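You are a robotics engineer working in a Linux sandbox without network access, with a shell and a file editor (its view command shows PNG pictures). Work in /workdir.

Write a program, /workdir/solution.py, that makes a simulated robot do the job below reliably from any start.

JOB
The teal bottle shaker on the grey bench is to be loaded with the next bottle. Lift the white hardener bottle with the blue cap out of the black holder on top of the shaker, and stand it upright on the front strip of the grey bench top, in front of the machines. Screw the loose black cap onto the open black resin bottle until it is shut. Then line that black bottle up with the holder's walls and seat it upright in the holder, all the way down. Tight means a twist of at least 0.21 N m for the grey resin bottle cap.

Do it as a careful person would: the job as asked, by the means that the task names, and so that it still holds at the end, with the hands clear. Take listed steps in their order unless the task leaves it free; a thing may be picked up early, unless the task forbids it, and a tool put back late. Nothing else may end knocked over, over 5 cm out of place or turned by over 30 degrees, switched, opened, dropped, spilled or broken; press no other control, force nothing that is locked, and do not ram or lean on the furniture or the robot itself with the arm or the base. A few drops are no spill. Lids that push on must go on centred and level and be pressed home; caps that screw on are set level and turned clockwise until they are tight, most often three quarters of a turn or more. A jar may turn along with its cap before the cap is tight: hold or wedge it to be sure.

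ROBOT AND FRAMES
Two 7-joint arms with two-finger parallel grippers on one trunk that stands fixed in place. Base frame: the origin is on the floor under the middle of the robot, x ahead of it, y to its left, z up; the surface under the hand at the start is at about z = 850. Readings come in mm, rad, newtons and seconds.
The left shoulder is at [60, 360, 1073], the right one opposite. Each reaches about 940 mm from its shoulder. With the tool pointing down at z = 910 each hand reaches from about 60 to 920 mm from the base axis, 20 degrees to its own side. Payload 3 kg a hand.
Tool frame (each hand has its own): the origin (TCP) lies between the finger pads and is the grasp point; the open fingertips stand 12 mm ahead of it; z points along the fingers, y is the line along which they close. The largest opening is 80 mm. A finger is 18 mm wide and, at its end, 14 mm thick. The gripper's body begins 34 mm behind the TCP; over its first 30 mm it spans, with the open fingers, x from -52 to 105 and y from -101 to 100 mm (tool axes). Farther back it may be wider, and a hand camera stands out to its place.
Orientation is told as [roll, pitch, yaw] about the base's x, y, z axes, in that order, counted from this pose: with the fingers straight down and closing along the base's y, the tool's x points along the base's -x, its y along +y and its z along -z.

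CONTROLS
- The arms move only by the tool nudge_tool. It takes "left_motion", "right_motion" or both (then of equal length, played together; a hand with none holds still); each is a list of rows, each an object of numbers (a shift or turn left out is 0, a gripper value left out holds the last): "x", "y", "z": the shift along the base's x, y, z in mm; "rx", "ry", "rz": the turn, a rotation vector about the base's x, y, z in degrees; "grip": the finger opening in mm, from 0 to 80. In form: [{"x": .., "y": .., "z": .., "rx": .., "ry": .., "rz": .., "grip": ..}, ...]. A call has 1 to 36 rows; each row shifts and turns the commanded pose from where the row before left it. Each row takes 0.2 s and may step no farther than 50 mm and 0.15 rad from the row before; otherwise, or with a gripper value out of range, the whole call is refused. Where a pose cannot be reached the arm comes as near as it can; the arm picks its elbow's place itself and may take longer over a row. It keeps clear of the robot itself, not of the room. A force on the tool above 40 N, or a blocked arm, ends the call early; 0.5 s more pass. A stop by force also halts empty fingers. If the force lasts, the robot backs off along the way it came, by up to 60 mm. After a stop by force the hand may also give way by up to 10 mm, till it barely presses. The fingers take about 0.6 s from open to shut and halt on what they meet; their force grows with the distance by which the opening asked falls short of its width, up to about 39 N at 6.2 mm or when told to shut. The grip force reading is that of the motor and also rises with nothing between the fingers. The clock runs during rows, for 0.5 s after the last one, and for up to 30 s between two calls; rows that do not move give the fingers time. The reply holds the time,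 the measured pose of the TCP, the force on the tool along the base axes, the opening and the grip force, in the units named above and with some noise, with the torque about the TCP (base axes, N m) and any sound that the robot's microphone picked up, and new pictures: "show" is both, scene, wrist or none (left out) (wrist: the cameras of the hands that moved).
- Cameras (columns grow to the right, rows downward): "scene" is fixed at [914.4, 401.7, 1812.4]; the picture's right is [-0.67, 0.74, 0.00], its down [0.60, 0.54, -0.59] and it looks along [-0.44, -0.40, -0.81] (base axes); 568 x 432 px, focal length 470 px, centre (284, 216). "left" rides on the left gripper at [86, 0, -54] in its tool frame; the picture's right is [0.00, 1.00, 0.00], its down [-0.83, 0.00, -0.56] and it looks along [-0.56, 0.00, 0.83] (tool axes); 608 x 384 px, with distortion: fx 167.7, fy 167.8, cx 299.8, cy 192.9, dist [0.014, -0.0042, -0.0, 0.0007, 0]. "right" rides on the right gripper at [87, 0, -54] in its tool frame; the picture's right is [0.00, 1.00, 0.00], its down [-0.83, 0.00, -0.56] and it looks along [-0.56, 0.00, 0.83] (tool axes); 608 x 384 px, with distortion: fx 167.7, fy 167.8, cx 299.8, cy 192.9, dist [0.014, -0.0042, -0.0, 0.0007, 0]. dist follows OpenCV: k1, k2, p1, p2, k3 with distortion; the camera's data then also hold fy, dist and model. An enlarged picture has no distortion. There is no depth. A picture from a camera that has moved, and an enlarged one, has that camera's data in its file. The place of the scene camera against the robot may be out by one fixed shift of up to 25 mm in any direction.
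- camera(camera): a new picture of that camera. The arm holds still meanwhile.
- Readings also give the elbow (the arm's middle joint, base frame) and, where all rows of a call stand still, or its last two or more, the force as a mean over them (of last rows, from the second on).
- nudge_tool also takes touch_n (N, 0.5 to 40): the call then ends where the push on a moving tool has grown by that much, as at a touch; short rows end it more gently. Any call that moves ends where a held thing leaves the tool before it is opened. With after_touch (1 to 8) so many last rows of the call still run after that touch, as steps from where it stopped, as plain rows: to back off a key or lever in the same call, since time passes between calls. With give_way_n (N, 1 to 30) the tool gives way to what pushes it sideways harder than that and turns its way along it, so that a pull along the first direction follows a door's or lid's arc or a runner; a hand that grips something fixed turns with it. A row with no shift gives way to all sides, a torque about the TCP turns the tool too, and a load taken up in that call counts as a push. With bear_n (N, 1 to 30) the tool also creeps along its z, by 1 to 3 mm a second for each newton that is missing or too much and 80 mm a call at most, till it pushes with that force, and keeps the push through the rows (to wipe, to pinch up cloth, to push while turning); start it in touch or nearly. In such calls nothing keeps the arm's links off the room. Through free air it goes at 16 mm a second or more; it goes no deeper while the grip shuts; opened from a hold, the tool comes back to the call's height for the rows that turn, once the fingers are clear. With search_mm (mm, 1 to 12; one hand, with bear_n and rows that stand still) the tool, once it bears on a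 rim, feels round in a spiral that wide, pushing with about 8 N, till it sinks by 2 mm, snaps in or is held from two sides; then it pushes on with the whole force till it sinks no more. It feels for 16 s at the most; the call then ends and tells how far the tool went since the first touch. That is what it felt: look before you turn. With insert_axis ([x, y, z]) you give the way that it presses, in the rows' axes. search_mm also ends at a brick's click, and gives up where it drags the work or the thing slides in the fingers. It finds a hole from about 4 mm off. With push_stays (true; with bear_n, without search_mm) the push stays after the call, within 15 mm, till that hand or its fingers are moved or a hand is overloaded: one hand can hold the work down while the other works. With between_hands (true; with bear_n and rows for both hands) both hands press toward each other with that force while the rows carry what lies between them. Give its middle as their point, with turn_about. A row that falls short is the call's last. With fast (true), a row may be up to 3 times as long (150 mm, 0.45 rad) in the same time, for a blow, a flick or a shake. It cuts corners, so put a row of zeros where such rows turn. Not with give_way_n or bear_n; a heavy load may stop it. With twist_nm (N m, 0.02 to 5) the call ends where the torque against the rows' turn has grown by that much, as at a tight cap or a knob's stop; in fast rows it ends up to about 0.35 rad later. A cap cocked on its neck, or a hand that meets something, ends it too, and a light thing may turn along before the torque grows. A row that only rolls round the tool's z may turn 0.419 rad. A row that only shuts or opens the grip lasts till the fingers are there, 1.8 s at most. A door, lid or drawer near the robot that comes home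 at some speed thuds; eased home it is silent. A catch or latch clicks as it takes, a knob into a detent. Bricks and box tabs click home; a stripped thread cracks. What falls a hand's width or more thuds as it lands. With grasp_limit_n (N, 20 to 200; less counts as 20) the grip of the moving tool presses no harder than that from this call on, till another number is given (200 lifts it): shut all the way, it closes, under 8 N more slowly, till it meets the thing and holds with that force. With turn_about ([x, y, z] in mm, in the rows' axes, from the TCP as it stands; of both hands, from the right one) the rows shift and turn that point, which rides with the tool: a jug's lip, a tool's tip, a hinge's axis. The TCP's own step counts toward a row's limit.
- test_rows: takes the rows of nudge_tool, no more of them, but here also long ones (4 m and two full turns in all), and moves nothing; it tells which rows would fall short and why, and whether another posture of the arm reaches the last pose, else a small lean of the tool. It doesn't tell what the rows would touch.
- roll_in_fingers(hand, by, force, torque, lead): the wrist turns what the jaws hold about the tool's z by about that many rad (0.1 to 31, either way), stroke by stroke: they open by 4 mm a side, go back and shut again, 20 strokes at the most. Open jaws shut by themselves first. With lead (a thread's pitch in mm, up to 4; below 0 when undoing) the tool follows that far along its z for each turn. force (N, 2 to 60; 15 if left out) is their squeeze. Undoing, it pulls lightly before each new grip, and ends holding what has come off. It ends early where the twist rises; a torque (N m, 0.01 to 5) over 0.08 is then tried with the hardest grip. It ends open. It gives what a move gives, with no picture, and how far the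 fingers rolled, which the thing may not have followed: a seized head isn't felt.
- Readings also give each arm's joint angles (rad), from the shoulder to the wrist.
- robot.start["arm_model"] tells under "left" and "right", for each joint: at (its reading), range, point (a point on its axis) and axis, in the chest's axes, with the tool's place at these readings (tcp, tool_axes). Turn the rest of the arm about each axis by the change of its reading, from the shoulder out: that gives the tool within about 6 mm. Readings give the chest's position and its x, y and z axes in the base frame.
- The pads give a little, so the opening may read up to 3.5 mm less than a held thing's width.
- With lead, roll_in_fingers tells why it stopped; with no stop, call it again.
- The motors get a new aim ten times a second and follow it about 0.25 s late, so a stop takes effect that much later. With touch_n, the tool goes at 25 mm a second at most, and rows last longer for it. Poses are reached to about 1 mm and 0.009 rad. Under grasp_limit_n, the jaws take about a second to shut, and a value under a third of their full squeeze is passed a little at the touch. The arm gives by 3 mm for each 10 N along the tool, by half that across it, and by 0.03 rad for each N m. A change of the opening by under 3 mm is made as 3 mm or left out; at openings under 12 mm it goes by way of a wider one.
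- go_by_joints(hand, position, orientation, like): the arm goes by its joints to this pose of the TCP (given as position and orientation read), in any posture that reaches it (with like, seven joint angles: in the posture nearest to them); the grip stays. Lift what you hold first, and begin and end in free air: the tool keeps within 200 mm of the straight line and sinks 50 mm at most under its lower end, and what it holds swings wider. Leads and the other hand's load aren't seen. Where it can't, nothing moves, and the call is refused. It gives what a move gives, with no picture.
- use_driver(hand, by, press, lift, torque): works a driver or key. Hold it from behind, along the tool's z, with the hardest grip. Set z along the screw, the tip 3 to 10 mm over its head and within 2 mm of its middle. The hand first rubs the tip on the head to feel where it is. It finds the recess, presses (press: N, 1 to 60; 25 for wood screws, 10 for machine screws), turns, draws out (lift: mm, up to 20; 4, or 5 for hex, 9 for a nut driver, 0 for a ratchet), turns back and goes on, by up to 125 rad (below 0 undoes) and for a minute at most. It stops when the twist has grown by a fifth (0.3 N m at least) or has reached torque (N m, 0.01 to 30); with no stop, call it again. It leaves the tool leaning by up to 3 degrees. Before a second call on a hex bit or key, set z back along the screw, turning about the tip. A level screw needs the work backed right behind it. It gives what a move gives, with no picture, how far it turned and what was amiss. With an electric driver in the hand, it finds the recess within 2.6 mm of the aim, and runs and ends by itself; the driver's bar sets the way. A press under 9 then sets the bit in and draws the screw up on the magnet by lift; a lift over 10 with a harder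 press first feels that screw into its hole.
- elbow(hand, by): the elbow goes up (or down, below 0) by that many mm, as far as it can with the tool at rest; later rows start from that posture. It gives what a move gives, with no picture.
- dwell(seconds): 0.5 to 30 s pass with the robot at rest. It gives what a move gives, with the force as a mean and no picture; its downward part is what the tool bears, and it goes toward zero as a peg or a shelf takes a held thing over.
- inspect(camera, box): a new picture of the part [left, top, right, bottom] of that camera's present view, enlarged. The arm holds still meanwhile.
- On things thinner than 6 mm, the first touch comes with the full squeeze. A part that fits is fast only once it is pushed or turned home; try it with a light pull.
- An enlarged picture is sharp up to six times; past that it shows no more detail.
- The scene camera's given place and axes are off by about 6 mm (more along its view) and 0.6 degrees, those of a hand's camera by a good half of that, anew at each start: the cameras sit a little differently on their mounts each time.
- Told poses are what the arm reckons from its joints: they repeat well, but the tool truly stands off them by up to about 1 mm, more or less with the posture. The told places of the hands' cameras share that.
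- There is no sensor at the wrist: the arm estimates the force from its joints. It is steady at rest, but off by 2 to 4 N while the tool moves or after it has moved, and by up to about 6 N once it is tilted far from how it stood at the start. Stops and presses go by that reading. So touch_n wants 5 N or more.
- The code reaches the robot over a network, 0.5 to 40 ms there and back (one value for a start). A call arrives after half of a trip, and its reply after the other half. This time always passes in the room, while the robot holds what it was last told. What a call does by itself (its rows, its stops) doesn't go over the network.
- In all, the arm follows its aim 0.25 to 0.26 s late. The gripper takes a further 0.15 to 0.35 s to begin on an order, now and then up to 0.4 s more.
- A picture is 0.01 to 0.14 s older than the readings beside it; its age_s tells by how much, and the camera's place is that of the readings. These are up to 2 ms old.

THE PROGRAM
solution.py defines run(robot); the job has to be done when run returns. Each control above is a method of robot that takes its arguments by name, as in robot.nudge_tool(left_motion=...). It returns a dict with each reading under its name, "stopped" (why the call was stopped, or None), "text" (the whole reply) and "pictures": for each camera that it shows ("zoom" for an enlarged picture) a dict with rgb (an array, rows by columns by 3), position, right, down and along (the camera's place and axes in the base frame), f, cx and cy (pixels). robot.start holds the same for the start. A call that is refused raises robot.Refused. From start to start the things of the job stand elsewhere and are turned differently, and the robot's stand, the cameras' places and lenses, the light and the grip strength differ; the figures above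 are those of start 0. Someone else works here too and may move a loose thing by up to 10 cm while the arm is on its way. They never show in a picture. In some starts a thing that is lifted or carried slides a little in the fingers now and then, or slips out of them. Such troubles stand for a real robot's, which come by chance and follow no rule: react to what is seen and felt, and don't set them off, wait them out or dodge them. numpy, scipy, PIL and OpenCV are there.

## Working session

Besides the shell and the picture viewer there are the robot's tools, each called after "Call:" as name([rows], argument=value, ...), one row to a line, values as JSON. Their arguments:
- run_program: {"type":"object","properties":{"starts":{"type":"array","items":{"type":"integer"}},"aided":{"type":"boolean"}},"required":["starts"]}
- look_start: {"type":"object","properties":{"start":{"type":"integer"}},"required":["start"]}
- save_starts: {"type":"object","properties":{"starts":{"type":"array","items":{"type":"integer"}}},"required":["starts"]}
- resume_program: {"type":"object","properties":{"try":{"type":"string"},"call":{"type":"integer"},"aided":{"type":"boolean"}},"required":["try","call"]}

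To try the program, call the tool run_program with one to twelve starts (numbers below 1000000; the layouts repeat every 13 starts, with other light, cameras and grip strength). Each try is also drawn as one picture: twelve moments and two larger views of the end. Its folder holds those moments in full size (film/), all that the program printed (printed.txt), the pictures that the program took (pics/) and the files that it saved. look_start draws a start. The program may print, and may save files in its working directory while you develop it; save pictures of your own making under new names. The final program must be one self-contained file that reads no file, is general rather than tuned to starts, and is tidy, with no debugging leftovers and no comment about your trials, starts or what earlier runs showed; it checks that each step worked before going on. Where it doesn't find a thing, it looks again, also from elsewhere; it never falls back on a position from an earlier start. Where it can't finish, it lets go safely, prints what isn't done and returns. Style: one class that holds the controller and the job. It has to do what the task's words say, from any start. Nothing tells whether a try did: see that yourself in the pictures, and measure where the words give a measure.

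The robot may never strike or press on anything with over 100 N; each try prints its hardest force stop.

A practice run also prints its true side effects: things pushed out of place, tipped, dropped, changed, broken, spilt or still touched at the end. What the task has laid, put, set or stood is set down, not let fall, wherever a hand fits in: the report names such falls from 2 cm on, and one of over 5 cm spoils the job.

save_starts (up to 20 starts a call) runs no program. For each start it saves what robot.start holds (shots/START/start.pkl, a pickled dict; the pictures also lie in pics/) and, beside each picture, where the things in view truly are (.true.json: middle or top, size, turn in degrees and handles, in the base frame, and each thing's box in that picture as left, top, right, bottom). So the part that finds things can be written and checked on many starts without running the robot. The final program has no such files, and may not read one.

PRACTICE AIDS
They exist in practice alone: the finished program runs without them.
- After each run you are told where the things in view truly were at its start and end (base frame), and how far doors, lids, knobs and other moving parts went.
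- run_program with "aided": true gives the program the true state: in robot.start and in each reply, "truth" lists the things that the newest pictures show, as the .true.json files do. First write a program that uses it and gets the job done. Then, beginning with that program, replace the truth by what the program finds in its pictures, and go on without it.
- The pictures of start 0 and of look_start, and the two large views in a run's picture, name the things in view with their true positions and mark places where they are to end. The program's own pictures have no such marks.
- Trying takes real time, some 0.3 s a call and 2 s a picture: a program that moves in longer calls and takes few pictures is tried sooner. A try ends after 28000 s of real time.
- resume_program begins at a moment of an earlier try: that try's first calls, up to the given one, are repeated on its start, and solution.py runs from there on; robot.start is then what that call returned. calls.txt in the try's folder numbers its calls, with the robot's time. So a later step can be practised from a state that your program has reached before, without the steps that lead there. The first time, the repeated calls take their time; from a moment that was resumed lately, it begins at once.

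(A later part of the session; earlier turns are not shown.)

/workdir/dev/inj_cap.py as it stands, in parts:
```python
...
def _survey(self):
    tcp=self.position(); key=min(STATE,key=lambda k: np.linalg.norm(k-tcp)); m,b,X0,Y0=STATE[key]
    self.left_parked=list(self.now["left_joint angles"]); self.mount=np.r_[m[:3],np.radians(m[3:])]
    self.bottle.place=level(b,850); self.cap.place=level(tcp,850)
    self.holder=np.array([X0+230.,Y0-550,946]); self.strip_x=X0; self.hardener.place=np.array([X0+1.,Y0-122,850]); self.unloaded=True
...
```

Call:
resume_program(try="022_start339", call=79, aided=true)

```text
start 339: the program ran to its end; ended at 457 s after 198 calls; force stops 0; side effects: grey resin/cap was dropped, not set down; picture: runs/029_start339/film.png
truly, at the start (base frame, mm): hardener bottle middle [840.0, -190.0, 1020.0], turned 90.0 degrees; resin bench front edge top [610.0, 360.0, 850.0], turned -90.0 degrees; grey resin bottle middle [631.0, -104.0, 934.0], turned 169.0 degrees; ultrasonic cleaner lid middle [854.0, 130.0, 1005.0], turned to -0.0 degrees (shut 0.0, open 95.0); curing chamber door middle [762.0, 466.0, 1044.0], turned to 0.0 degrees (shut 0.0, open 110.0); hardener bottle cap middle [840.0, -190.0, 1087.0], turned 90.0 degrees; ultrasonic cleaner power switch middle [773.0, 200.0, 902.0], turned to -7.0 degrees (shut -7.0, open 7.0); ultrasonic cleaner clean button middle [774.0, 155.0, 898.0], slid to -0.0 (shut 0.0, open 3.0); sooty hot end middle [620.0, 150.0, 873.0], turned -90.0 degrees; grey resin bottle cap middle [600.0, -250.0, 860.0], turned 90.0 degrees; sooty hot end middle [620.0, 80.0, 873.0], turned -90.0 degrees; washed resin castle middle [610.0, 410.0, 882.0], turned -90.0 degrees; bottle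 shaker mix button middle [745.0, -175.0, 898.0], slid to -0.0 (shut 0.0, open 3.0); bottle shaker power switch middle [745.0, -135.0, 902.0], turned to -7.0 degrees (shut -7.0, open 7.0)
truly, at the end (base frame, mm): hardener bottle middle [613.0, 239.0, 924.0], turned 125.0 degrees; resin bench front edge top [610.0, 360.0, 850.0], turned -90.0 degrees; grey resin bottle middle [635.0, -113.0, 934.0], turned 154.0 degrees; hardener bottle cap middle [613.0, 239.0, 991.0], turned 125.0 degrees; sooty hot end middle [620.0, 150.0, 873.0], turned -90.0 degrees; sooty hot end middle [620.0, 80.0, 873.0], turned -90.0 degrees; grey resin bottle cap middle [638.0, -23.0, 860.0], turned -2.0 degrees; ultrasonic cleaner lid middle [854.0, 130.0, 1005.0], turned to -0.0 degrees (shut 0.0, open 95.0); ultrasonic cleaner clean button middle [774.0, 155.0, 898.0], slid to -0.0 (shut 0.0, open 3.0); ultrasonic cleaner power switch middle [773.0, 200.0, 902.0], turned to -7.0 degrees (shut -7.0, open 7.0)
truly, parts that move: ultrasonic cleaner lid turns from 0 (shut) to 95 (open) degrees: -0 at the start, -0 to -0 on the way, -0 at the end; curing chamber door turns from 0 (shut) to 110 (open) degrees: 0 at the start, 0 to 0 on the way, 0 at the end; ultrasonic cleaner power switch turns from -7 (shut) to 7 (open) degrees: -7 at the start, -7 to -7 on the way, -7 at the end; ultrasonic cleaner clean button slides from 0 (shut) to 3 (open) mm: -0 at the start, -0 to -0 on the way, -0 at the end; bottle shaker mix button slides from 0 (shut) to 3 (open) mm: -0 at the start, -0 to -0 on the way, -0 at the end; bottle shaker power switch turns from -7 (shut) to 7 (open) degrees: -7 at the start, -7 to -7 on the way, -7 at the end; bottle shaker holder slides from -8 (shut) to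 8 (open) mm: -0 at the start, -0 to -0 on the way, -0 at the end; vacuum pot power switch turns from -7 (shut) to 7 (open) degrees: -7 at the start, -7 to -7 on the way, -7 at the end
Could not see that the hardener still stands on the strip: no free place shows on the front strip
Could not see that the hardener still stands on the strip: no free place shows on the front strip
Could not see that the hardener still stands on the strip: no free place shows on the front strip
Could not see that the hardener still stands on the strip: no free place shows on the front strip
Could not see that the hardener still stands on the strip: no free place shows on the front strip
Not done: see that the hardener still stands on the strip
```

Call:
resume_program(try="022_start345", call=78, aided=true)

```text
start 345: the program ran to its end; ended at 462 s after 200 calls; force stops 0; side effects: none; picture: runs/030_start345/film.png
truly, at the start (base frame, mm): hardener bottle middle [740.0, -190.0, 1020.0], turned 90.0 degrees; resin bench front edge top [510.0, 360.0, 850.0], turned -90.0 degrees; grey resin bottle middle [533.0, -105.0, 934.0], turned -131.0 degrees; hardener bottle cap middle [740.0, -190.0, 1087.0], turned 90.0 degrees; ultrasonic cleaner lid middle [754.0, 130.0, 1005.0], turned to -0.0 degrees (shut 0.0, open 95.0); sooty hot end middle [520.0, 150.0, 873.0], turned -90.0 degrees; ultrasonic cleaner power switch middle [674.0, 200.0, 902.0], turned to -7.0 degrees (shut -7.0, open 7.0); ultrasonic cleaner clean button middle [674.0, 155.0, 898.0], slid to -0.0 (shut 0.0, open 3.0); sooty hot end middle [520.0, 80.0, 873.0], turned -90.0 degrees; curing chamber door middle [662.0, 466.0, 1044.0], turned to 0.0 degrees (shut 0.0, open 110.0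); bottle shaker holder middle [740.0, -190.0, 960.0], slid to -0.0 (shut -8.0, open 8.0); washed resin castle middle [510.0, 410.0, 882.0], turned -90.0 degrees; stirring stick middle [646.0, -460.0, 920.0], turned 90.0 degrees; bottle shaker mix button middle [645.0, -175.0, 898.0], slid to -0.0 (shut 0.0, open 3.0); bottle shaker plug middle [690.0, -345.0, 882.0], turned 90.0 degrees; bottle shaker power switch middle [645.0, -135.0, 902.0], turned to -7.0 degrees (shut -7.0, open 7.0)
truly, at the end (base frame, mm): hardener bottle middle [510.0, 238.0, 924.0], turned 129.0 degrees; resin bench front edge top [510.0, 360.0, 850.0], turned -90.0 degrees; grey resin bottle middle [532.0, -109.0, 934.0], turned -134.0 degrees; hardener bottle cap middle [510.0, 238.0, 991.0], turned 129.0 degrees; grey resin bottle cap middle [532.0, -109.0, 1012.0], turned 22.0 degrees; sooty hot end middle [520.0, 150.0, 873.0], turned -90.0 degrees; ultrasonic cleaner lid middle [754.0, 130.0, 1005.0], turned to -0.0 degrees (shut 0.0, open 95.0); sooty hot end middle [520.0, 80.0, 873.0], turned -90.0 degrees; ultrasonic cleaner power switch middle [674.0, 200.0, 902.0], turned to -7.0 degrees (shut -7.0, open 7.0); ultrasonic cleaner clean button middle [674.0, 155.0, 898.0], slid to -0.0 (shut 0.0, open 3.0); curing chamber door middle [662.0, 466.0, 1044.0], turned to 0.0 degrees (shut 0.0, open 110.0); washed resin rabbit middle [514.0, 510.0, 882.0], turned -90.0 degrees; washed resin castle middle [510.0, 410.0, 882.0], turned -90.0 degrees
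truly, parts that move: ultrasonic cleaner lid turns from 0 (shut) to 95 (open) degrees: -0 at the start, -0 to -0 on the way, -0 at the end; ultrasonic cleaner power switch turns from -7 (shut) to 7 (open) degrees: -7 at the start, -7 to -7 on the way, -7 at the end; ultrasonic cleaner clean button slides from 0 (shut) to 3 (open) mm: -0 at the start, -0 to -0 on the way, -0 at the end; curing chamber door turns from 0 (shut) to 110 (open) degrees: 0 at the start, 0 to 0 on the way, 0 at the end; bottle shaker holder slides from -8 (shut) to 8 (open) mm: -0 at the start, -0 to -0 on the way, -0 at the end; bottle shaker mix button slides from 0 (shut) to 3 (open) mm: -0 at the start, -0 to -0 on the way, -0 at the end; bottle shaker power switch turns from -7 (shut) to 7 (open) degrees: -7 at the start, -7 to -7 on the way, -7 at the end; vacuum pot lid turns from 0 (shut) to 100 (open) degrees: -0 at the start, -0 to -0 on the way, -0 at the end
Could not screw the cap onto the resin bottle: there is no room for the hand at the cap
The shaker is loaded.
```

```bash
cd /workdir && cut -c1-230 runs/029_start339/log.txt | head -120
```

```text
[7 102s] fit1 shut_bottle>pick_cap>find>locate black cap [ 575.  -197.8  849.5] d0 [-3.4  4.1 -0.5] tilt 0.2 sup 0.18 err [-8.  10.1  1.5] ttilt 90
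[8 102s] fit2 shut_bottle>pick_cap>find>locate black cap [ 625.9 -114.7  850.1] d0 [3.5 0.2 0.1] tilt 0.1 sup 0.21 err [42.9 93.4  2.1] ttilt 90
[9 102s] fit3 shut_bottle>pick_cap>find>locate black cap [ 785.8 -338.5  870. ] d0 [ 4.4  0.4 -0. ] tilt 90.0 sup 0.28 err [ 218.8 -130.1    6. ] ttilt 90
[10 102s] fit4 shut_bottle>pick_cap>find>locate black cap [ 785.8 -338.5  870. ] d0 [ 4.3  1.8 -0. ] tilt 90.0 sup 0.28 err [ 218.8 -130.1    6. ] ttilt 90
[11 102s] fit5 shut_bottle>pick_cap>find>locate black cap [ 785.4 -338.6  870. ] d0 [ 3.7  3.1 -0. ] tilt 90.0 sup 0.24 err [ 218.4 -130.2    6. ] ttilt 90
[15 107s] fit6 shut_bottle>pick_cap>find>locate black cap [ 815.4 -343.   850.5] d0 [-5.  -1.1  0.5] tilt 1.5 sup 0.29 err [ 232.5 -134.6    2.5] ttilt 90
[16 107s] fit7 shut_bottle>pick_cap>find>locate black cap [ 589.5 -204.1  849.9] d0 [ 4.1 -3.2 -0.1] tilt 0.2 sup 0.20 err [6.5 3.9 1.9] ttilt 90
[17 107s] fit8 shut_bottle>pick_cap>find>locate black cap [ 775.1 -103.   849.9] d0 [-3.3 -0.1 -0.1] tilt 0.4 sup 0.32 err [192.  105.    1.9] ttilt 90
[18 107s] fit9 shut_bottle>pick_cap>find>locate black cap [ 796.7 -339.8  870. ] d0 [11.3 -0.9 -0. ] tilt 90.0 sup 0.36 err [ 229.7 -132.     6. ] ttilt 90
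[19 107s] fit10 shut_bottle>pick_cap>find>locate black cap [ 796.9 -339.9  870. ] d0 [11.4  0.4  0. ] tilt 90.0 sup 0.35 err [ 229.9 -131.9    6. ] ttilt 90
[20 107s] fit11 shut_bottle>pick_cap>find>locate black cap [ 796.9 -339.9  870. ] d0 [11.3  1.8  0. ] tilt 90.0 sup 0.35 err [ 229.9 -131.9    6. ] ttilt 90
[24 112s] fit12 shut_bottle>pick_cap>find>locate black cap [ 572.5 -204.4  849.8] d0 [-0.9  0.5 -0.2] tilt 0.4 sup 0.33 err [-10.5   3.5   1.8] ttilt 90
[25 112s] fit13 shut_bottle>pick_cap>find>locate black cap [ 796.3 -336.1  850. ] d0 [-0.1  0.8  0. ] tilt 0.1 sup 0.12 err [ 213.3 -128.1    2. ] ttilt 90
[26 112s] fit14 shut_bottle>pick_cap>find>locate black cap [ 630.3 -118.8  850.1] d0 [-5.1  2.1  0.1] tilt 0.2 sup 0.16 err [47.3 89.2  2.1] ttilt 90
[27 112s] fit15 shut_bottle>pick_cap>find>locate black cap [ 568.2 -202.3  870.2] d0 [6.8 8.6 0.2] tilt 89.8 sup 0.99 err [-4.5 -6.6  6.3] ttilt 90
[31 116s] fit16 shut_bottle>pick_cap>find>locate resin bottle [ 623.5 -104.1  853.2] d0 [-1.5 -5.1  3.2] tilt 1.0 sup 0.94 err [-5.4  2.   3.1] ttilt 0
[32 116s] R >travel>rise [ 578.7 -214.2 1130.2] [-0.  0. 90.] 79.9 [-0.7, -0.5, 0.1]
[33 118s] R >travel [ 578.3 -214.5 1184.4] [-0.  0. 90.] 79.9 [-1.0, 0.2, -1.1]
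[34 120s] R >travel [ 574.9 -210.8 1185.4] [  0. -30.  40.] 79.9 [-2.4, -0.3, -1.2]
[35 123s] R >grip [ 574.7 -208.9  924.7] [  0. -30.  40.] 79.9 [-3.0, -0.4, 0.6]
[36 125s] R >lower_to_touch [ 574.7 -209.   924.6] [  0. -30.  40.] 0.0 [-3.2, -0.4, 0.6]
[36 128s] nudge_tool shut_bottle>pick_cap>draw_cap_out>drag>lower_to_touch [ 575.5 -209.2  901.8] w 0.0 ['stopped in row 12 (right hand): the force on the tool changed by as much as was asked; the commanded pose now ']
[37 128s] R  [ 575.5 -209.2  901.8] [  0. -30.  40.] 0.0 [-3.5, -0.8, 0.3]
[37 131s] NOW grey resin bottle cap [ 598. -224.  870.] was [ 584. -207.  870.] tilt 145
[38 131s] R  [ 604.2 -243.9  898.4] [  0. -30.  40.] 0.0 [-4.1, -0.5, 0.7]
[38 133s] NOW grey resin bottle cap [ 600. -223.  860.] was [ 598. -224.  870.] tilt 180
[39 133s] R >release>grip [ 604.  -243.8  928.2] [  0. -30.  40.] 0.0 [-3.0, -0.7, -0.5]
[44 140s] fit17 shut_bottle>pick_cap>find>locate black cap [ 592.1 -220.5  853.2] d0 [0.6 0.1 3.2] tilt 0.6 sup 0.93 err [-7.7  2.5  3.2] ttilt 180
[48 144s] fit18 shut_bottle>pick_cap>find>locate resin bottle [ 623.  -103.5  853. ] d0 [-1.6 -3.5  3. ] tilt 1.1 sup 0.91 err [-5.8  2.9  3. ] ttilt 0
[49 144s] R >travel>rise [ 592.1 -220.9 1130.2] [ 0.  0. 90.] 79.9 [-1.8, -0.3, 0.0]
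[50 145s] R >travel [ 592.6 -221.4 1185.2] [ 0.  0. 90.] 79.9 [-1.7, 0.0, -1.7]
[51 148s] R >travel [ 587.3 -229.1 1185.2] [ -0. -30.  30.] 79.9 [-2.5, 0.2, -0.3]
[52 151s] R >grip [ 587.3 -229.   907.6] [ -0. -30.  30.] 79.9 [-2.7, -0.3, 0.7]
[53 153s] R >lower_to_touch [ 587.2 -228.9  907.7] [ -0. -30.  30.] 0.0 [-2.6, -0.2, 0.7]
[53 156s] nudge_tool shut_bottle>pick_cap>draw_cap_out>drag>lower_to_touch [ 587.3 -229.5  885.1] w 0.0 ['stopped in row 12 (right hand): the force on the tool changed by as much as was asked; the commanded pose now ']
[54 156s] R  [ 587.3 -229.5  885.1] [ -0. -30.  30.] 0.0 [-1.9, -0.3, 1.9]
[54 159s] NOW grey resin bottle cap [ 597. -227.  860.] was [ 600. -223.  860.] tilt 180
[55 159s] R  [ 564.6 -267.6  881.9] [  0. -30.  30.] 0.0 [-1.9, 0.5, 0.1]
[56 161s] R >release>grip [ 564.5 -267.4  911.8] [  0. -30.  30.] 0.0 [-3.5, -1.2, -1.6]
[61 168s] fit19 shut_bottle>pick_cap>find>locate black cap [ 589.5 -224.6  853. ] d0 [ 1.3 -0.1  3. ] tilt 1.1 sup 0.85 err [-7.2  2.3  3. ] ttilt 180
[65 171s] fit20 shut_bottle>pick_cap>find>locate resin bottle [ 623.  -103.4  853.1] d0 [-1.1 -5.3  3.1] tilt 1.1 sup 0.91 err [-5.8  3.   3.1] ttilt 0
[66 171s] R >travel>rise [ 590.2 -225.3 1129.6] [ 0.  0. 90.] 79.8 [-0.6, 0.6, 1.0]
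[67 173s] R >travel [ 589.6 -225.4 1185.4] [ 0.  0. 90.] 79.8 [0.6, 0.4, -0.8]
[68 176s] R >travel [ 585.  -233.  1185.6] [  0. -30.  30.] 79.8 [-1.8, -0.8, 0.0]
[69 179s] R >grip [ 584.9 -233.2  907.9] [ -0. -30.  30.] 79.8 [-2.8, 0.2, 0.2]
[70 180s] R >lower_to_touch [ 584.8 -233.2  907.9] [ -0. -30.  30.] 0.0 [-2.8, 0.2, 0.2]
[70 183s] nudge_tool shut_bottle>pick_cap>draw_cap_out>drag>lower_to_touch [ 585.1 -233.3  885.2] w 0.0 ['stopped in row 12 (right hand): the force on the tool changed by as much as was asked; the commanded pose now ']
[71 183s] R  [ 585.1 -233.3  885.2] [ -0. -30.  30.] 0.0 [-3.5, 0.2, 1.5]
[71 187s] NOW grey resin bottle cap [ 594. -233.  860.] was [ 597. -227.  860.] tilt 180
[72 187s] R  [ 562.  -271.8  882. ] [ -0. -30.  30.] 0.0 [-2.0, 2.0, -1.0]
[73 188s] R >release>grip [ 562.  -271.7  911.5] [ -0. -30.  30.] 0.0 [-2.8, 0.3, -1.7]
[78 195s] fit21 shut_bottle>pick_cap>find>locate black cap [ 586.9 -230.5  853.1] d0 [1.  0.2 3.1] tilt 0.8 sup 0.90 err [-6.9  2.5  3.1] ttilt 180
[82 199s] fit22 shut_bottle>pick_cap>find>locate resin bottle [ 623.3 -103.6  852.9] d0 [-0.9 -5.5  2.9] tilt 1.2 sup 0.92 err [-5.6  3.   2.9] ttilt 0
[87 206s] fit23 shut_bottle>pick_cap>pick>confirm>locate black cap [ 591.1 -229.4  856.1] d0 [4.  1.1 6.1] tilt 0.4 sup 1.00 err [-2.9  3.5  6.1] ttilt 180
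[89 210s] NOW grey resin bottle cap [ 591. -228.  860.] was [ 594. -233.  860.] tilt 180
[91 214s] SLID grey resin bottle cap [  4.5   2.8 -11.    0. ] was [ 3.9  2.4 -6.1  0. ] tcp [ 586.5 -230.8 1055. ]
[92 216s] SLID grey resin bottle cap [ -0.3   5.3 -11.1   0. ] was [  4.5   2.8 -11.    0. ] tcp [ 610.3 -100.3 1055.1]
[95 217s] fit24 shut_bottle>put_down>lower_onto>in_hand black cap [ 609.6 -105.2 1042. ] d0 [-1.  -3.3  2.9] tilt 1.4 sup 0.21 err [ 0.  -8.2  9. ] ttilt 178
[95 217s] fit25 shut_bottle>put_down>lower_onto>in_hand black cap [ 610.1 -101.3 1039.5] d0 [-0.5  0.6  6.4] tilt 2.1 sup 0.20 err [ 0.3 -4.9  6.5] ttilt 178
[95 217s] fit26 shut_bottle>put_down>lower_onto>in_hand black cap [ 609.5  -93.5 1035.8] d0 [-1.1  8.4  8.7] tilt 2.6 sup 0.26 err [-0.2  2.8  2.8] ttilt 178
[95 217s] fit27 shut_bottle>put_down>lower_onto>in_hand black cap [ 610.6 -107.1 1019.9] d0 [ 0.  -5.2 -1.2] tilt 0.1 sup 0.10 err [  0.7 -10.1 -13.1] ttilt 178
[95 217s] fit28 shut_bottle>put_down>lower_onto>in_hand black cap [ 610.7 -103.6 1017.5] d0 [ 0.1 -1.7  2.4] tilt 0.2 sup 0.10 err [  0.7  -6.6 -15.5] ttilt 178
[95 217s] fit29 shut_bottle>put_down>lower_onto>in_hand black cap [ 610.6 -100.8 1015.1] d0 [-0.   1.1  6. ] tilt 1.1 sup 0.09 err [  0.6  -4.1 -17.9] ttilt 178
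[95 217s] fit30 shut_bottle>put_down>lower_onto>in_hand black cap [ 610.  -105.  1040.7] d0 [-0.6 -4.8  1.5] tilt 7.5 sup 0.23 err [  0.2 -10.1   7.6] ttilt 178
[95 217s] fit31 shut_bottle>put_down>lower_onto>in_hand black cap [ 610.1  -99.9 1038.2] d0 [-0.4 -0.3  5. ] tilt 7.7 sup 0.19 err [ 0.3 -5.1  5. ] ttilt 178
[95 217s] fit32 shut_bottle>put_down>lower_onto>in_hand black cap [ 609.7  -89.3 1033.4] d0 [-0.9  9.7  6.2] tilt 8.0 sup 0.26 err [-0.1  5.5  0.3] ttilt 178
[95 217s] fit33 shut_bottle>put_down>lower_onto>in_hand black cap [ 610.8 -104.9 1018.5] d0 [ 0.2 -6.6 -2.8] tilt 5.6 sup 0.10 err [  0.8  -9.5 -14.6] ttilt 178
[95 217s] fit34 shut_bottle>put_down>lower_onto>in_hand black cap [ 610.7 -101.2 1015.4] d0 [ 0.1 -3.4  0.1] tilt 5.7 sup 0.09 err [  0.7  -5.7 -17.7] ttilt 178
[95 217s] fit35 shut_bottle>put_down>lower_onto>in_hand black cap [ 610.6  -97.3 1012.7] d0 [ 0.1 -0.2  3.3] tilt 6.0 sup 0.08 err [  0.6  -2.  -20.4] ttilt 178
[95 217s] fit36 shut_bottle>put_down>lower_onto>in_hand black cap [ 609.8 -106.8 1044.8] d0 [-0.8 -3.2  5.6] tilt 9.9 sup 0.39 err [ 0.1 -7.1 11.5] ttilt 178
[95 217s] fit37 shut_bottle>put_down>lower_onto>in_hand black cap [ 609.6 -106.1 1044.4] d0 [-1.  -1.9 11.1] tilt 9.4 sup 0.39 err [ 0.  -6.6 11.1] ttilt 178
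[95 217s] fit38 shut_bottle>put_down>lower_onto>in_hand black cap [ 609.5 -105.6 1044. ] d0 [-1.1 -0.8 16.8] tilt 9.1 sup 0.39 err [-0.  -6.1 10.8] ttilt 178
[95 217s] fit39 shut_bottle>put_down>lower_onto>in_hand black cap [ 610.6 -108.8 1021.6] d0 [-0.  -3.3  0.3] tilt 5.9 sup 0.10 err [  0.6 -10.1 -11.5] ttilt 178
[95 217s] fit40 shut_bottle>put_down>lower_onto>in_hand black cap [ 610.7 -106.7 1020. ] d0 [ 0.1 -0.6  4.7] tilt 5.7 sup 0.11 err [  0.7  -8.1 -13.1] ttilt 178
[95 217s] fit41 shut_bottle>put_down>lower_onto>in_hand black cap [ 610.7 -105.2 1018.6] d0 [0.  1.6 9.3] tilt 4.9 sup 0.10 err [  0.7  -6.8 -14.5] ttilt 178
[95 217s] fit42 shut_bottle>put_down>lower_onto>in_hand black cap [ 610.1 -102.1 1038.9] d0 [-0.5 -3.5 -0.5] tilt 13.1 sup 0.23 err [ 0.3 -8.7  5.5] ttilt 178
[95 217s] fit43 shut_bottle>put_down>lower_onto>in_hand black cap [ 610.3 -100.8 1038.1] d0 [-0.2 -3.4  4.6] tilt 14.0 sup 0.21 err [ 0.4 -7.6  4.7] ttilt 178
[95 217s] fit44 shut_bottle>put_down>lower_onto>in_hand black cap [ 609.7  -87.1 1032.2] d0 [-0.9  9.   4.5] tilt 12.4 sup 0.26 err [-0.1  6.5 -1.2] ttilt 178
[95 217s] fit45 shut_bottle>put_down>lower_onto>in_hand black cap [ 609.7  -85.1 1031.3] d0 [-0.9  9.7  9.5] tilt 13.2 sup 0.28 err [-0.2  8.2 -2.1] ttilt 178
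[95 217s] fit46 shut_bottle>put_down>lower_onto>in_hand black cap [ 610.6  -97.9 1013.4] d0 [ 0.1 -4.3 -2.5] tilt 11.5 sup 0.06 err [  0.6  -4.1 -19.9] ttilt 178
[95 217s] fit47 shut_bottle>put_down>lower_onto>in_hand black cap [ 610.5  -94.5 1010.2] d0 [-0.  -2.1  0.1] tilt 12.3 sup 0.08 err [  0.6  -0.9 -23.1] ttilt 178
[95 217s] fit48 shut_bottle>put_down>lower_onto>in_hand black cap [ 610.  -107.6 1045.3] d0 [-0.6 -2.4  5.9] tilt 10.7 sup 0.39 err [ 0.3 -7.6 12.1] ttilt 178
[95 217s] fit49 shut_bottle>put_down>lower_onto>in_hand black cap [ 609.8 -107.1 1045. ] d0 [-0.8 -0.7 11.4] tilt 10.4 sup 0.39 err [ 0.2 -7.3 11.8] ttilt 178
[95 217s] fit50 shut_bottle>put_down>lower_onto>in_hand black cap [ 610.5 -109.1 1030.3] d0 [-0.1 -1.4  2.6] tilt 11.1 sup 0.06 err [ 0.5 -9.  -3. ] ttilt 178
[95 217s] fit51 shut_bottle>put_down>lower_onto>in_hand black cap [ 610.4 -110.  1023.2] d0 [-0.2 -1.   1.3] tilt 11.3 sup 0.11 err [  0.5  -9.8 -10.2] ttilt 178
[95 217s] fit52 shut_bottle>put_down>lower_onto>in_hand black cap [ 610.5 -108.9 1022.2] d0 [-0.1  1.3  6.2] tilt 10.6 sup 0.10 err [  0.6  -9.  -11.1] ttilt 178
[95 217s] fit53 shut_bottle>put_down>lower_onto>in_hand black cap [ 610.6 -108.  1021.4] d0 [-0.1  3.5 11.3] tilt 10.1 sup 0.11 err [  0.6  -8.2 -11.9] ttilt 178
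[97 228s] nudge_tool shut_bottle>put_down>lower_onto>lower_to_touch [ 625.1 -100.9 1039.9] w 37.9 ['stopped in row 30 (right hand): the force on the tool changed by as much as was asked; the commanded pose now ']
[104 236s] fit54 shut_bottle>turn_cap_over>take_from_side>find>locate resin bottle [ 628.  -111.   852.1] d0 [ 1.5 -3.   2.1] tilt 1.7 sup 0.59 err [-5.1 -2.6  2. ] ttilt 0
[110 243s] fit55 shut_bottle>turn_cap_over>take_from_side>confirm>locate resin bottle [ 628.  -110.5  851.9] d0 [ 2.1 -3.9  1.9] tilt 1.6 sup 0.60 err [-5.4 -2.5  1.8] ttilt 0
[112 248s] NOW grey resin bottle cap [ 623. -106. 1028.] was [ 625.  -96. 1028.] tilt 180
[113 250s] NOW grey resin bottle cap [ 622. -106. 1054.] was [ 623. -106. 1028.] tilt 180
[114 251s] NOW grey resin bottle cap [ 608. -104. 1057.] was [ 622. -106. 1054.] tilt 180
[116 255s] NOW grey resin bottle cap [ 622. -106. 1047.] was [ 608. -103. 1056.] tilt 0
[117 256s] NOW grey resin bottle cap [ 622. -107. 1035.] was [ 622. -106. 1047.] tilt 0
[118 258s] NOW grey resin bottle cap [ 623. -106. 1028.] was [ 622. -107. 1035.] tilt 0
[118 258s] nudge_tool shut_bottle>turn_cap_over>lower_to_touch [ 625.9 -256.9 1185.1] w 79.9 ['stopped in row 5 (left hand): the force on the tool changed by as much as was asked; the commanded pose now li']
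[120 261s] nudge_tool shut_bottle>turn_cap_over>withdraw_left [ 625.9 -256.8 1185.1] w 79.9 ['heard: thud']
[126 271s] fit56 shut_bottle>take_from_side>find>locate resin bottle [ 627.8 -109.1  850. ] d0 [-0.1  2.5 -0. ] tilt 0.8 sup 0.39 err [-3.1 -7.4 -0. ] ttilt 0
[132 279s] fit57 shut_bottle>take_from_side>confirm>locate resin bottle [ 627.6 -109.4  850.1] d0 [-0.4  2.   0.1] tilt 0.9 sup 0.36 err [-2.8 -7.8  0.1] ttilt 0
[134 284s] NOW grey resin bottle [ 633. -112.  934.] was [ 634. -107.  934.] tilt 0
[137 335s] roll_in_fingers shut_bottle>screw_cap [ 634.4 -112.9 1020.1] w 51.2 ['fingers rolled: 9.006', 'strokes: 5']
[138 390s] roll_in_fingers shut_bottle>screw_cap [ 635.7 -113.2 1018.9] w 51.7 ['fingers rolled: 9.006', 'strokes: 5']
[140 397s] nudge_tool shut_bottle>screw_cap [ 635.9 -113.4 1019.1] w 32.8 ['stopped in row 18 (right hand): the torque grew by the amount asked; the commanded pose is now the measured on']
[153 422s] fit58 unload_hardener>hardener_on_strip>find>locate hardener [607.5 244.7 854.7] d0 [-4.5 -3.3  4.7] tilt 1.1 sup 1.00 err [-7.1  3.5  4.7] ttilt 0
[156 424s] spot None [610.0, 360.0, 850.0]
[159 427s] spot None [610.0, 360.0, 850.0]
[162 429s] spot None [610.0, 360.0, 850.0]
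[162 429s] PRINT Could not see that the hardener still stands on the strip: no free place shows on the front strip
[165 431s] spot None [610.0, 360.0, 850.0]
[168 434s] spot None [610.0, 360.0, 850.0]
[171 436s] spot None [610.0, 360.0, 850.0]
[171 436s] PRINT Could not see that the hardener still stands on the strip: no free place shows on the front strip
[174 438s] spot None [610.0, 360.0, 850.0]
[177 441s] spot None [610.0, 360.0, 850.0]
[180 443s] spot None [610.0, 360.0, 850.0]
[180 443s] PRINT Could not see that the hardener still stands on the strip: no free place shows on the front strip
[183 445s] spot None [610.0, 360.0, 850.0]
[186 448s] spot None [610.0, 360.0, 850.0]
[189 450s] spot None [610.0, 360.0, 850.0]
```

View /workdir/runs/029_start339/film.png

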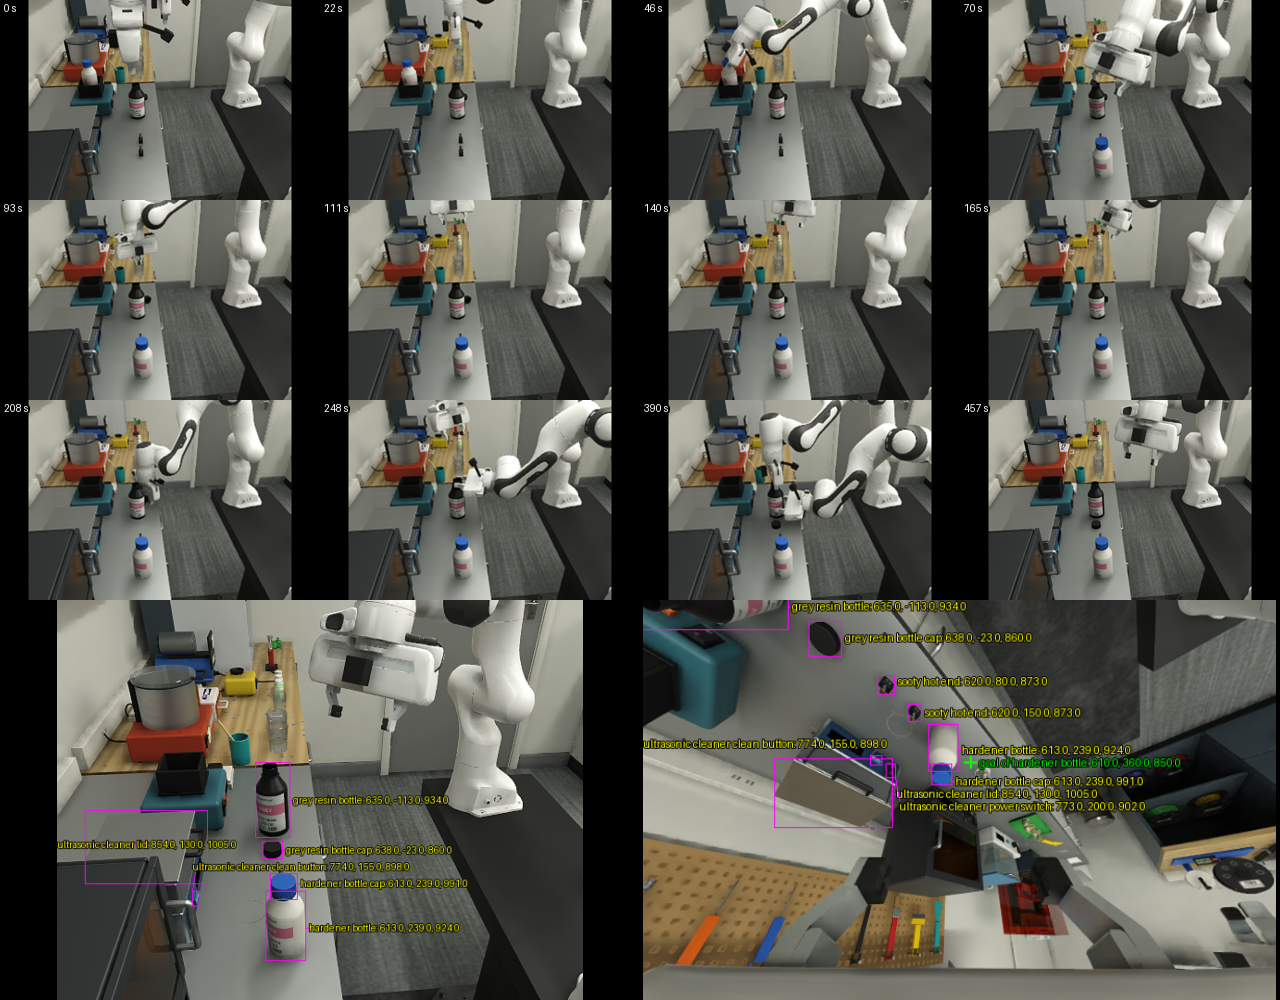

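```bash
cd /workdir && cp dev/main.py dev/main_v5.py
sed -i 's/tcp=self.position(); key=min(STATE,key=lambda k: np.linalg.norm(k-tcp))/tcp=np.array(self.robot.start["right_position"]); key=min(STATE,key=lambda k: np.linalg.norm(k-tcp))/' dev/inj_cap.py
grep -v ' fit.*in_hand' runs/030_start345/log.txt | grep -vE '^\[[0-9]+ [0-9]+s\] R >(travel|grip|release)' | cut -c1-190 | head -70
```

```text
[7 98s] fit1 shut_bottle>pick_cap>find>locate black cap [ 610.4 -280.9  849.4] d0 [ 2.3  1.3 -0.6] tilt 0.5 sup 1.00 err [-2.7 -2.8 -0.6] ttilt 180
[11 102s] fit2 shut_bottle>pick_cap>find>locate resin bottle [ 531.2 -109.8  849.3] d0 [-1.8  1.2 -0.7] tilt 0.2 sup 0.80 err [-2.1 -5.1 -0.7] ttilt 0
[16 112s] R >lower_to_touch [ 600.5 -281.3  903.8] [ -0. -30.   0.] 0.0 [-1.5, -0.9, -0.1]
[16 115s] nudge_tool shut_bottle>pick_cap>draw_cap_out>drag>lower_to_touch [ 600.9 -281.6  884.6] w 0.0 ['stopped in row 11 (right hand): the force on the tool changed by as much as was aske
[17 115s] R  [ 600.9 -281.6  884.6] [ -0. -30.   0.] 0.0 [-2.0, -1.1, 1.0]
[17 118s] NOW grey resin bottle cap [ 605. -273.  860.] was [ 613. -278.  860.] tilt 180
[18 118s] R  [ 555.4 -281.2  881.6] [ -0. -30.   0.] 0.0 [1.9, -0.7, -0.5]
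[24 128s] fit3 shut_bottle>pick_cap>find>locate black cap [ 601.5 -276.9  849.7] d0 [ 2.2  1.9 -0.3] tilt 0.9 sup 0.97 err [-3.7 -4.1 -0.3] ttilt 180
[28 131s] fit4 shut_bottle>pick_cap>find>locate resin bottle [ 531.1 -109.6  849.4] d0 [-0.8  0.5 -0.6] tilt 0.2 sup 0.83 err [-2.5 -4.3 -0.6] ttilt 0
[33 142s] R >lower_to_touch [ 591.1 -276.1  905.5] [ -0. -30.   0.] 0.0 [-0.5, -1.2, -1.1]
[33 144s] nudge_tool shut_bottle>pick_cap>draw_cap_out>drag>lower_to_touch [ 591.5 -277.   885. ] w 0.0 ['stopped in row 10 (right hand): the force on the tool changed by as much as was aske
[34 144s] R  [ 591.5 -277.   885. ] [ -0. -30.   0.] 0.0 [-1.2, -1.8, 2.1]
[34 148s] NOW grey resin bottle cap [ 606. -266.  860.] was [ 605. -273.  860.] tilt 180
[35 148s] R  [ 545.6 -276.3  881.2] [ -0. -30.   0.] 0.0 [-1.5, -0.5, -1.2]
[41 158s] fit5 shut_bottle>pick_cap>find>locate black cap [ 602.9 -270.   849.7] d0 [ 2.6  1.1 -0.3] tilt 0.8 sup 0.88 err [-3.1 -4.2 -0.4] ttilt 180
[45 161s] fit6 shut_bottle>pick_cap>find>locate resin bottle [ 531.1 -109.5  849.5] d0 [-2.5  0.8 -0.5] tilt 0.1 sup 0.81 err [-2.3 -4.6 -0.5] ttilt 0
[50 171s] R >lower_to_touch [ 593.1 -270.5  904.6] [  0. -30.   0.] 0.0 [-0.7, -1.6, 0.7]
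[50 174s] nudge_tool shut_bottle>pick_cap>draw_cap_out>drag>lower_to_touch [ 593.3 -270.4  884.7] w 0.0 ['stopped in row 11 (right hand): the force on the tool changed by as much as was aske
[51 174s] R  [ 593.3 -270.4  884.7] [  0. -30.   0.] 0.0 [-1.9, -1.2, 2.2]
[51 177s] NOW grey resin bottle cap [ 604. -255.  860.] was [ 606. -266.  860.] tilt 180
[52 177s] R  [ 548.  -269.9  881.6] [  0. -30.   0.] 0.0 [0.3, -0.5, -0.4]
[58 187s] fit7 shut_bottle>pick_cap>find>locate black cap [ 600.5 -258.9  849.6] d0 [ 2.6  1.3 -0.4] tilt 0.7 sup 1.00 err [-3.7 -4.1 -0.4] ttilt 180
[62 190s] fit8 shut_bottle>pick_cap>find>locate resin bottle [ 531.4 -109.8  849.5] d0 [-1.4  0.8 -0.5] tilt 0.2 sup 0.81 err [-2.3 -4.5 -0.5] ttilt 0
[67 200s] R >lower_to_touch [ 590.5 -258.1  905.7] [  0. -30.  20.] 0.0 [0.0, -0.3, 0.9]
[67 203s] nudge_tool shut_bottle>pick_cap>draw_cap_out>drag>lower_to_touch [ 590.3 -258.1  884.8] w 0.0 ['stopped in row 11 (right hand): the force on the tool changed by as much as was aske
[68 203s] R  [ 590.3 -258.1  884.8] [  0. -30.  20.] 0.0 [-0.8, -0.1, 1.1]
[68 206s] NOW grey resin bottle cap [ 608. -229.  860.] was [ 604. -255.  860.] tilt 180
[69 206s] R  [ 544.9 -258.1  881.8] [  0. -30.  20.] 0.0 [-0.8, 0.1, -0.2]
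[75 215s] fit9 shut_bottle>pick_cap>find>locate black cap [ 604.8 -232.8  849. ] d0 [ 2.5  1.3 -1. ] tilt 0.3 sup 0.95 err [-3.2 -3.9 -1. ] ttilt 180
[79 219s] fit10 shut_bottle>pick_cap>find>locate resin bottle [ 531.3 -109.8  849.7] d0 [-1.4 -0.3 -0.3] tilt 0.1 sup 0.83 err [-2.1 -4.8 -0.3] ttilt 0
[84 229s] R >lower_to_touch [ 606.  -242.1  904.5] [ -0. -30.  10.] 0.0 [-1.2, -1.0, -1.1]
[84 231s] nudge_tool shut_bottle>pick_cap>draw_cap_out>drag>lower_to_touch [ 606.2 -241.7  884.7] w 0.0 ['stopped in row 11 (right hand): the force on the tool changed by as much as was aske
[85 231s] R  [ 606.2 -241.7  884.7] [ -0. -30.  10.] 0.0 [-0.6, -0.1, 1.4]
[85 235s] NOW grey resin bottle cap [ 606. -242.  860.] was [ 608. -229.  860.] tilt 180
[86 235s] R  [ 605.8 -287.1  881.4] [ -0. -30.  10.] 0.0 [-0.5, 0.7, -0.4]
[87 238s] PRINT Could not screw the cap onto the resin bottle: there is no room for the hand at the cap
[92 244s] fit11 shut_bottle>pick_cap>find>locate black cap [ 603.1 -246.1  850.1] d0 [2.3 0.8 0.1] tilt 1.1 sup 1.00 err [-3.1 -4.3  0.1] ttilt 180
[96 248s] fit12 shut_bottle>pick_cap>find>locate resin bottle [ 531.3 -109.8  849.5] d0 [-0.6  0.1 -0.5] tilt 0.1 sup 0.81 err [-2.  -4.9 -0.5] ttilt 0
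[101 257s] R >lower_to_touch [ 594.2 -251.3  905.4] [  0. -30.  10.] 0.0 [0.4, -0.5, 0.3]
[101 260s] nudge_tool shut_bottle>pick_cap>draw_cap_out>drag>lower_to_touch [ 594.2 -250.8  884.8] w 0.0 ['stopped in row 11 (right hand): the force on the tool changed by as much as was ask
[102 260s] R  [ 594.2 -250.8  884.8] [  0. -30.  10.] 0.0 [-1.2, 0.1, 1.4]
[102 263s] NOW grey resin bottle cap [ 591. -243.  860.] was [ 606. -242.  860.] tilt 180
[103 263s] R  [ 555.5 -273.7  881.6] [  0. -30.  10.] 0.0 [-2.0, -0.1, -1.3]
[109 273s] fit13 shut_bottle>pick_cap>find>locate black cap [ 587.9 -247.4  850.1] d0 [2.  1.  0.1] tilt 0.9 sup 0.97 err [-3.2 -4.6  0.1] ttilt 180
[113 276s] fit14 shut_bottle>pick_cap>find>locate resin bottle [ 531.2 -109.6  849.6] d0 [ 0.3  1.3 -0.4] tilt 0.3 sup 0.74 err [-2.5 -4.2 -0.4] ttilt 0
[118 286s] R >lower_to_touch [ 577.7 -247.7  904.8] [ -0. -30.  30.] 0.0 [-0.5, -0.9, 0.1]
[118 288s] nudge_tool shut_bottle>pick_cap>draw_cap_out>drag>lower_to_touch [ 577.6 -247.9  885.1] w 0.0 ['stopped in row 10 (right hand): the force on the tool changed by as much as was ask
[119 288s] R  [ 577.6 -247.9  885.1] [ -0. -30.  30.] 0.0 [-0.5, -0.8, 0.0]
[119 291s] NOW grey resin bottle cap [ 575. -251.  860.] was [ 591. -243.  860.] tilt 180
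[120 291s] R  [ 532.4 -248.1  882.2] [ -0. -30.  31.] 0.0 [0.5, -0.1, 0.6]
[126 300s] fit15 shut_bottle>pick_cap>find>locate black cap [ 572.3 -255.   850.3] d0 [2.5 0.6 0.3] tilt 1.0 sup 0.99 err [-2.9 -4.2  0.3] ttilt 180
[130 304s] fit16 shut_bottle>pick_cap>find>locate resin bottle [ 531.6 -109.9  849.7] d0 [ 2.1  0.3 -0.3] tilt 0.3 sup 0.82 err [-2.3 -4.7 -0.3] ttilt 0
[135 311s] fit17 shut_bottle>pick_cap>pick>confirm>locate black cap [ 571.7 -250.2  850.5] d0 [-0.3  5.   0.5] tilt 0.5 sup 0.95 err [-3.1  0.9  0.5] ttilt 180
[140 322s] SLID grey resin bottle cap [ 0.1  4.4 -6.1  0. ] was [ 4.6  0.8 -6.4  0. ] tcp [ 530.9 -110.4 1055.1]
[145 334s] nudge_tool shut_bottle>put_down>lower_onto>lower_to_touch [ 530.3 -109.9 1033.9] w 39.0 ['stopped in row 32 (right hand): the force on the tool changed by as much as was asked; th
[152 342s] fit48 shut_bottle>turn_cap_over>take_from_side>find>locate resin bottle [ 535.3 -108.5  850.2] d0 [-1.3  1.1  0.2] tilt 0.5 sup 0.52 err [ 0.9 -4.   0.2] ttilt 0
[158 349s] fit49 shut_bottle>turn_cap_over>take_from_side>confirm>locate resin bottle [ 537.  -110.8  850.9] d0 [ 3.  -1.7  0.9] tilt 1.4 sup 0.50 err [ 0.1 -4.6  0.8] ttilt 0
[161 356s] NOW grey resin bottle cap [ 530. -107. 1053.] was [ 530. -108. 1028.] tilt 180
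[162 358s] NOW grey resin bottle cap [ 515. -105. 1058.] was [ 530. -107. 1053.] tilt 180
[164 363s] NOW grey resin bottle cap [ 530. -108. 1045.] was [ 516. -105. 1055.] tilt 0
[165 364s] NOW grey resin bottle cap [ 531. -108. 1033.] was [ 530. -108. 1045.] tilt 0
[166 365s] NOW grey resin bottle cap [ 531. -108. 1028.] was [ 531. -108. 1033.] tilt 0
[166 365s] nudge_tool shut_bottle>turn_cap_over>lower_to_touch [ 534.2 -259.5 1185.3] w 79.6 ['stopped in row 4 (left hand): the force on the tool changed by as much as was asked; the comman
[174 378s] fit50 shut_bottle>take_from_side>find>locate resin bottle [ 537.  -109.7  850.4] d0 [3.1 0.3 0.4] tilt 1.5 sup 0.46 err [-0.  -4.4  0.4] ttilt 0
[180 386s] fit51 shut_bottle>take_from_side>confirm>locate resin bottle [ 536.9 -110.3  850.5] d0 [ 3.9 -0.9  0.5] tilt 1.4 sup 0.41 err [ 0.1 -4.2  0.5] ttilt 0
[182 391s] NOW grey resin bottle [ 532. -109.  934.] was [ 533. -105.  934.] tilt 0
[185 437s] roll_in_fingers shut_bottle>screw_cap [ 532.3 -108.9 1015.8] w 60.3 ['fingers rolled: 7.156', 'strokes: 5', 'stopped: the twist at the wrist rose to the torque asked for']
[187 440s] nudge_tool shut_bottle>screw_cap [ 532.  -108.9 1015.8] w 39.3 ['stopped in row 3 (right hand): the torque grew by the amount asked; the commanded pose is now the measured one']
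[200 462s] fit52 unload_hardener>hardener_on_strip>find>locate hardener [507.1 235.6 848.7] d0 [ 0.1 -0.4 -1.3] tilt 0.3 sup 1.00 err [-3.5 -2.3 -1.3] ttilt 0
[200 462s] PRINT The shaker is loaded.
```

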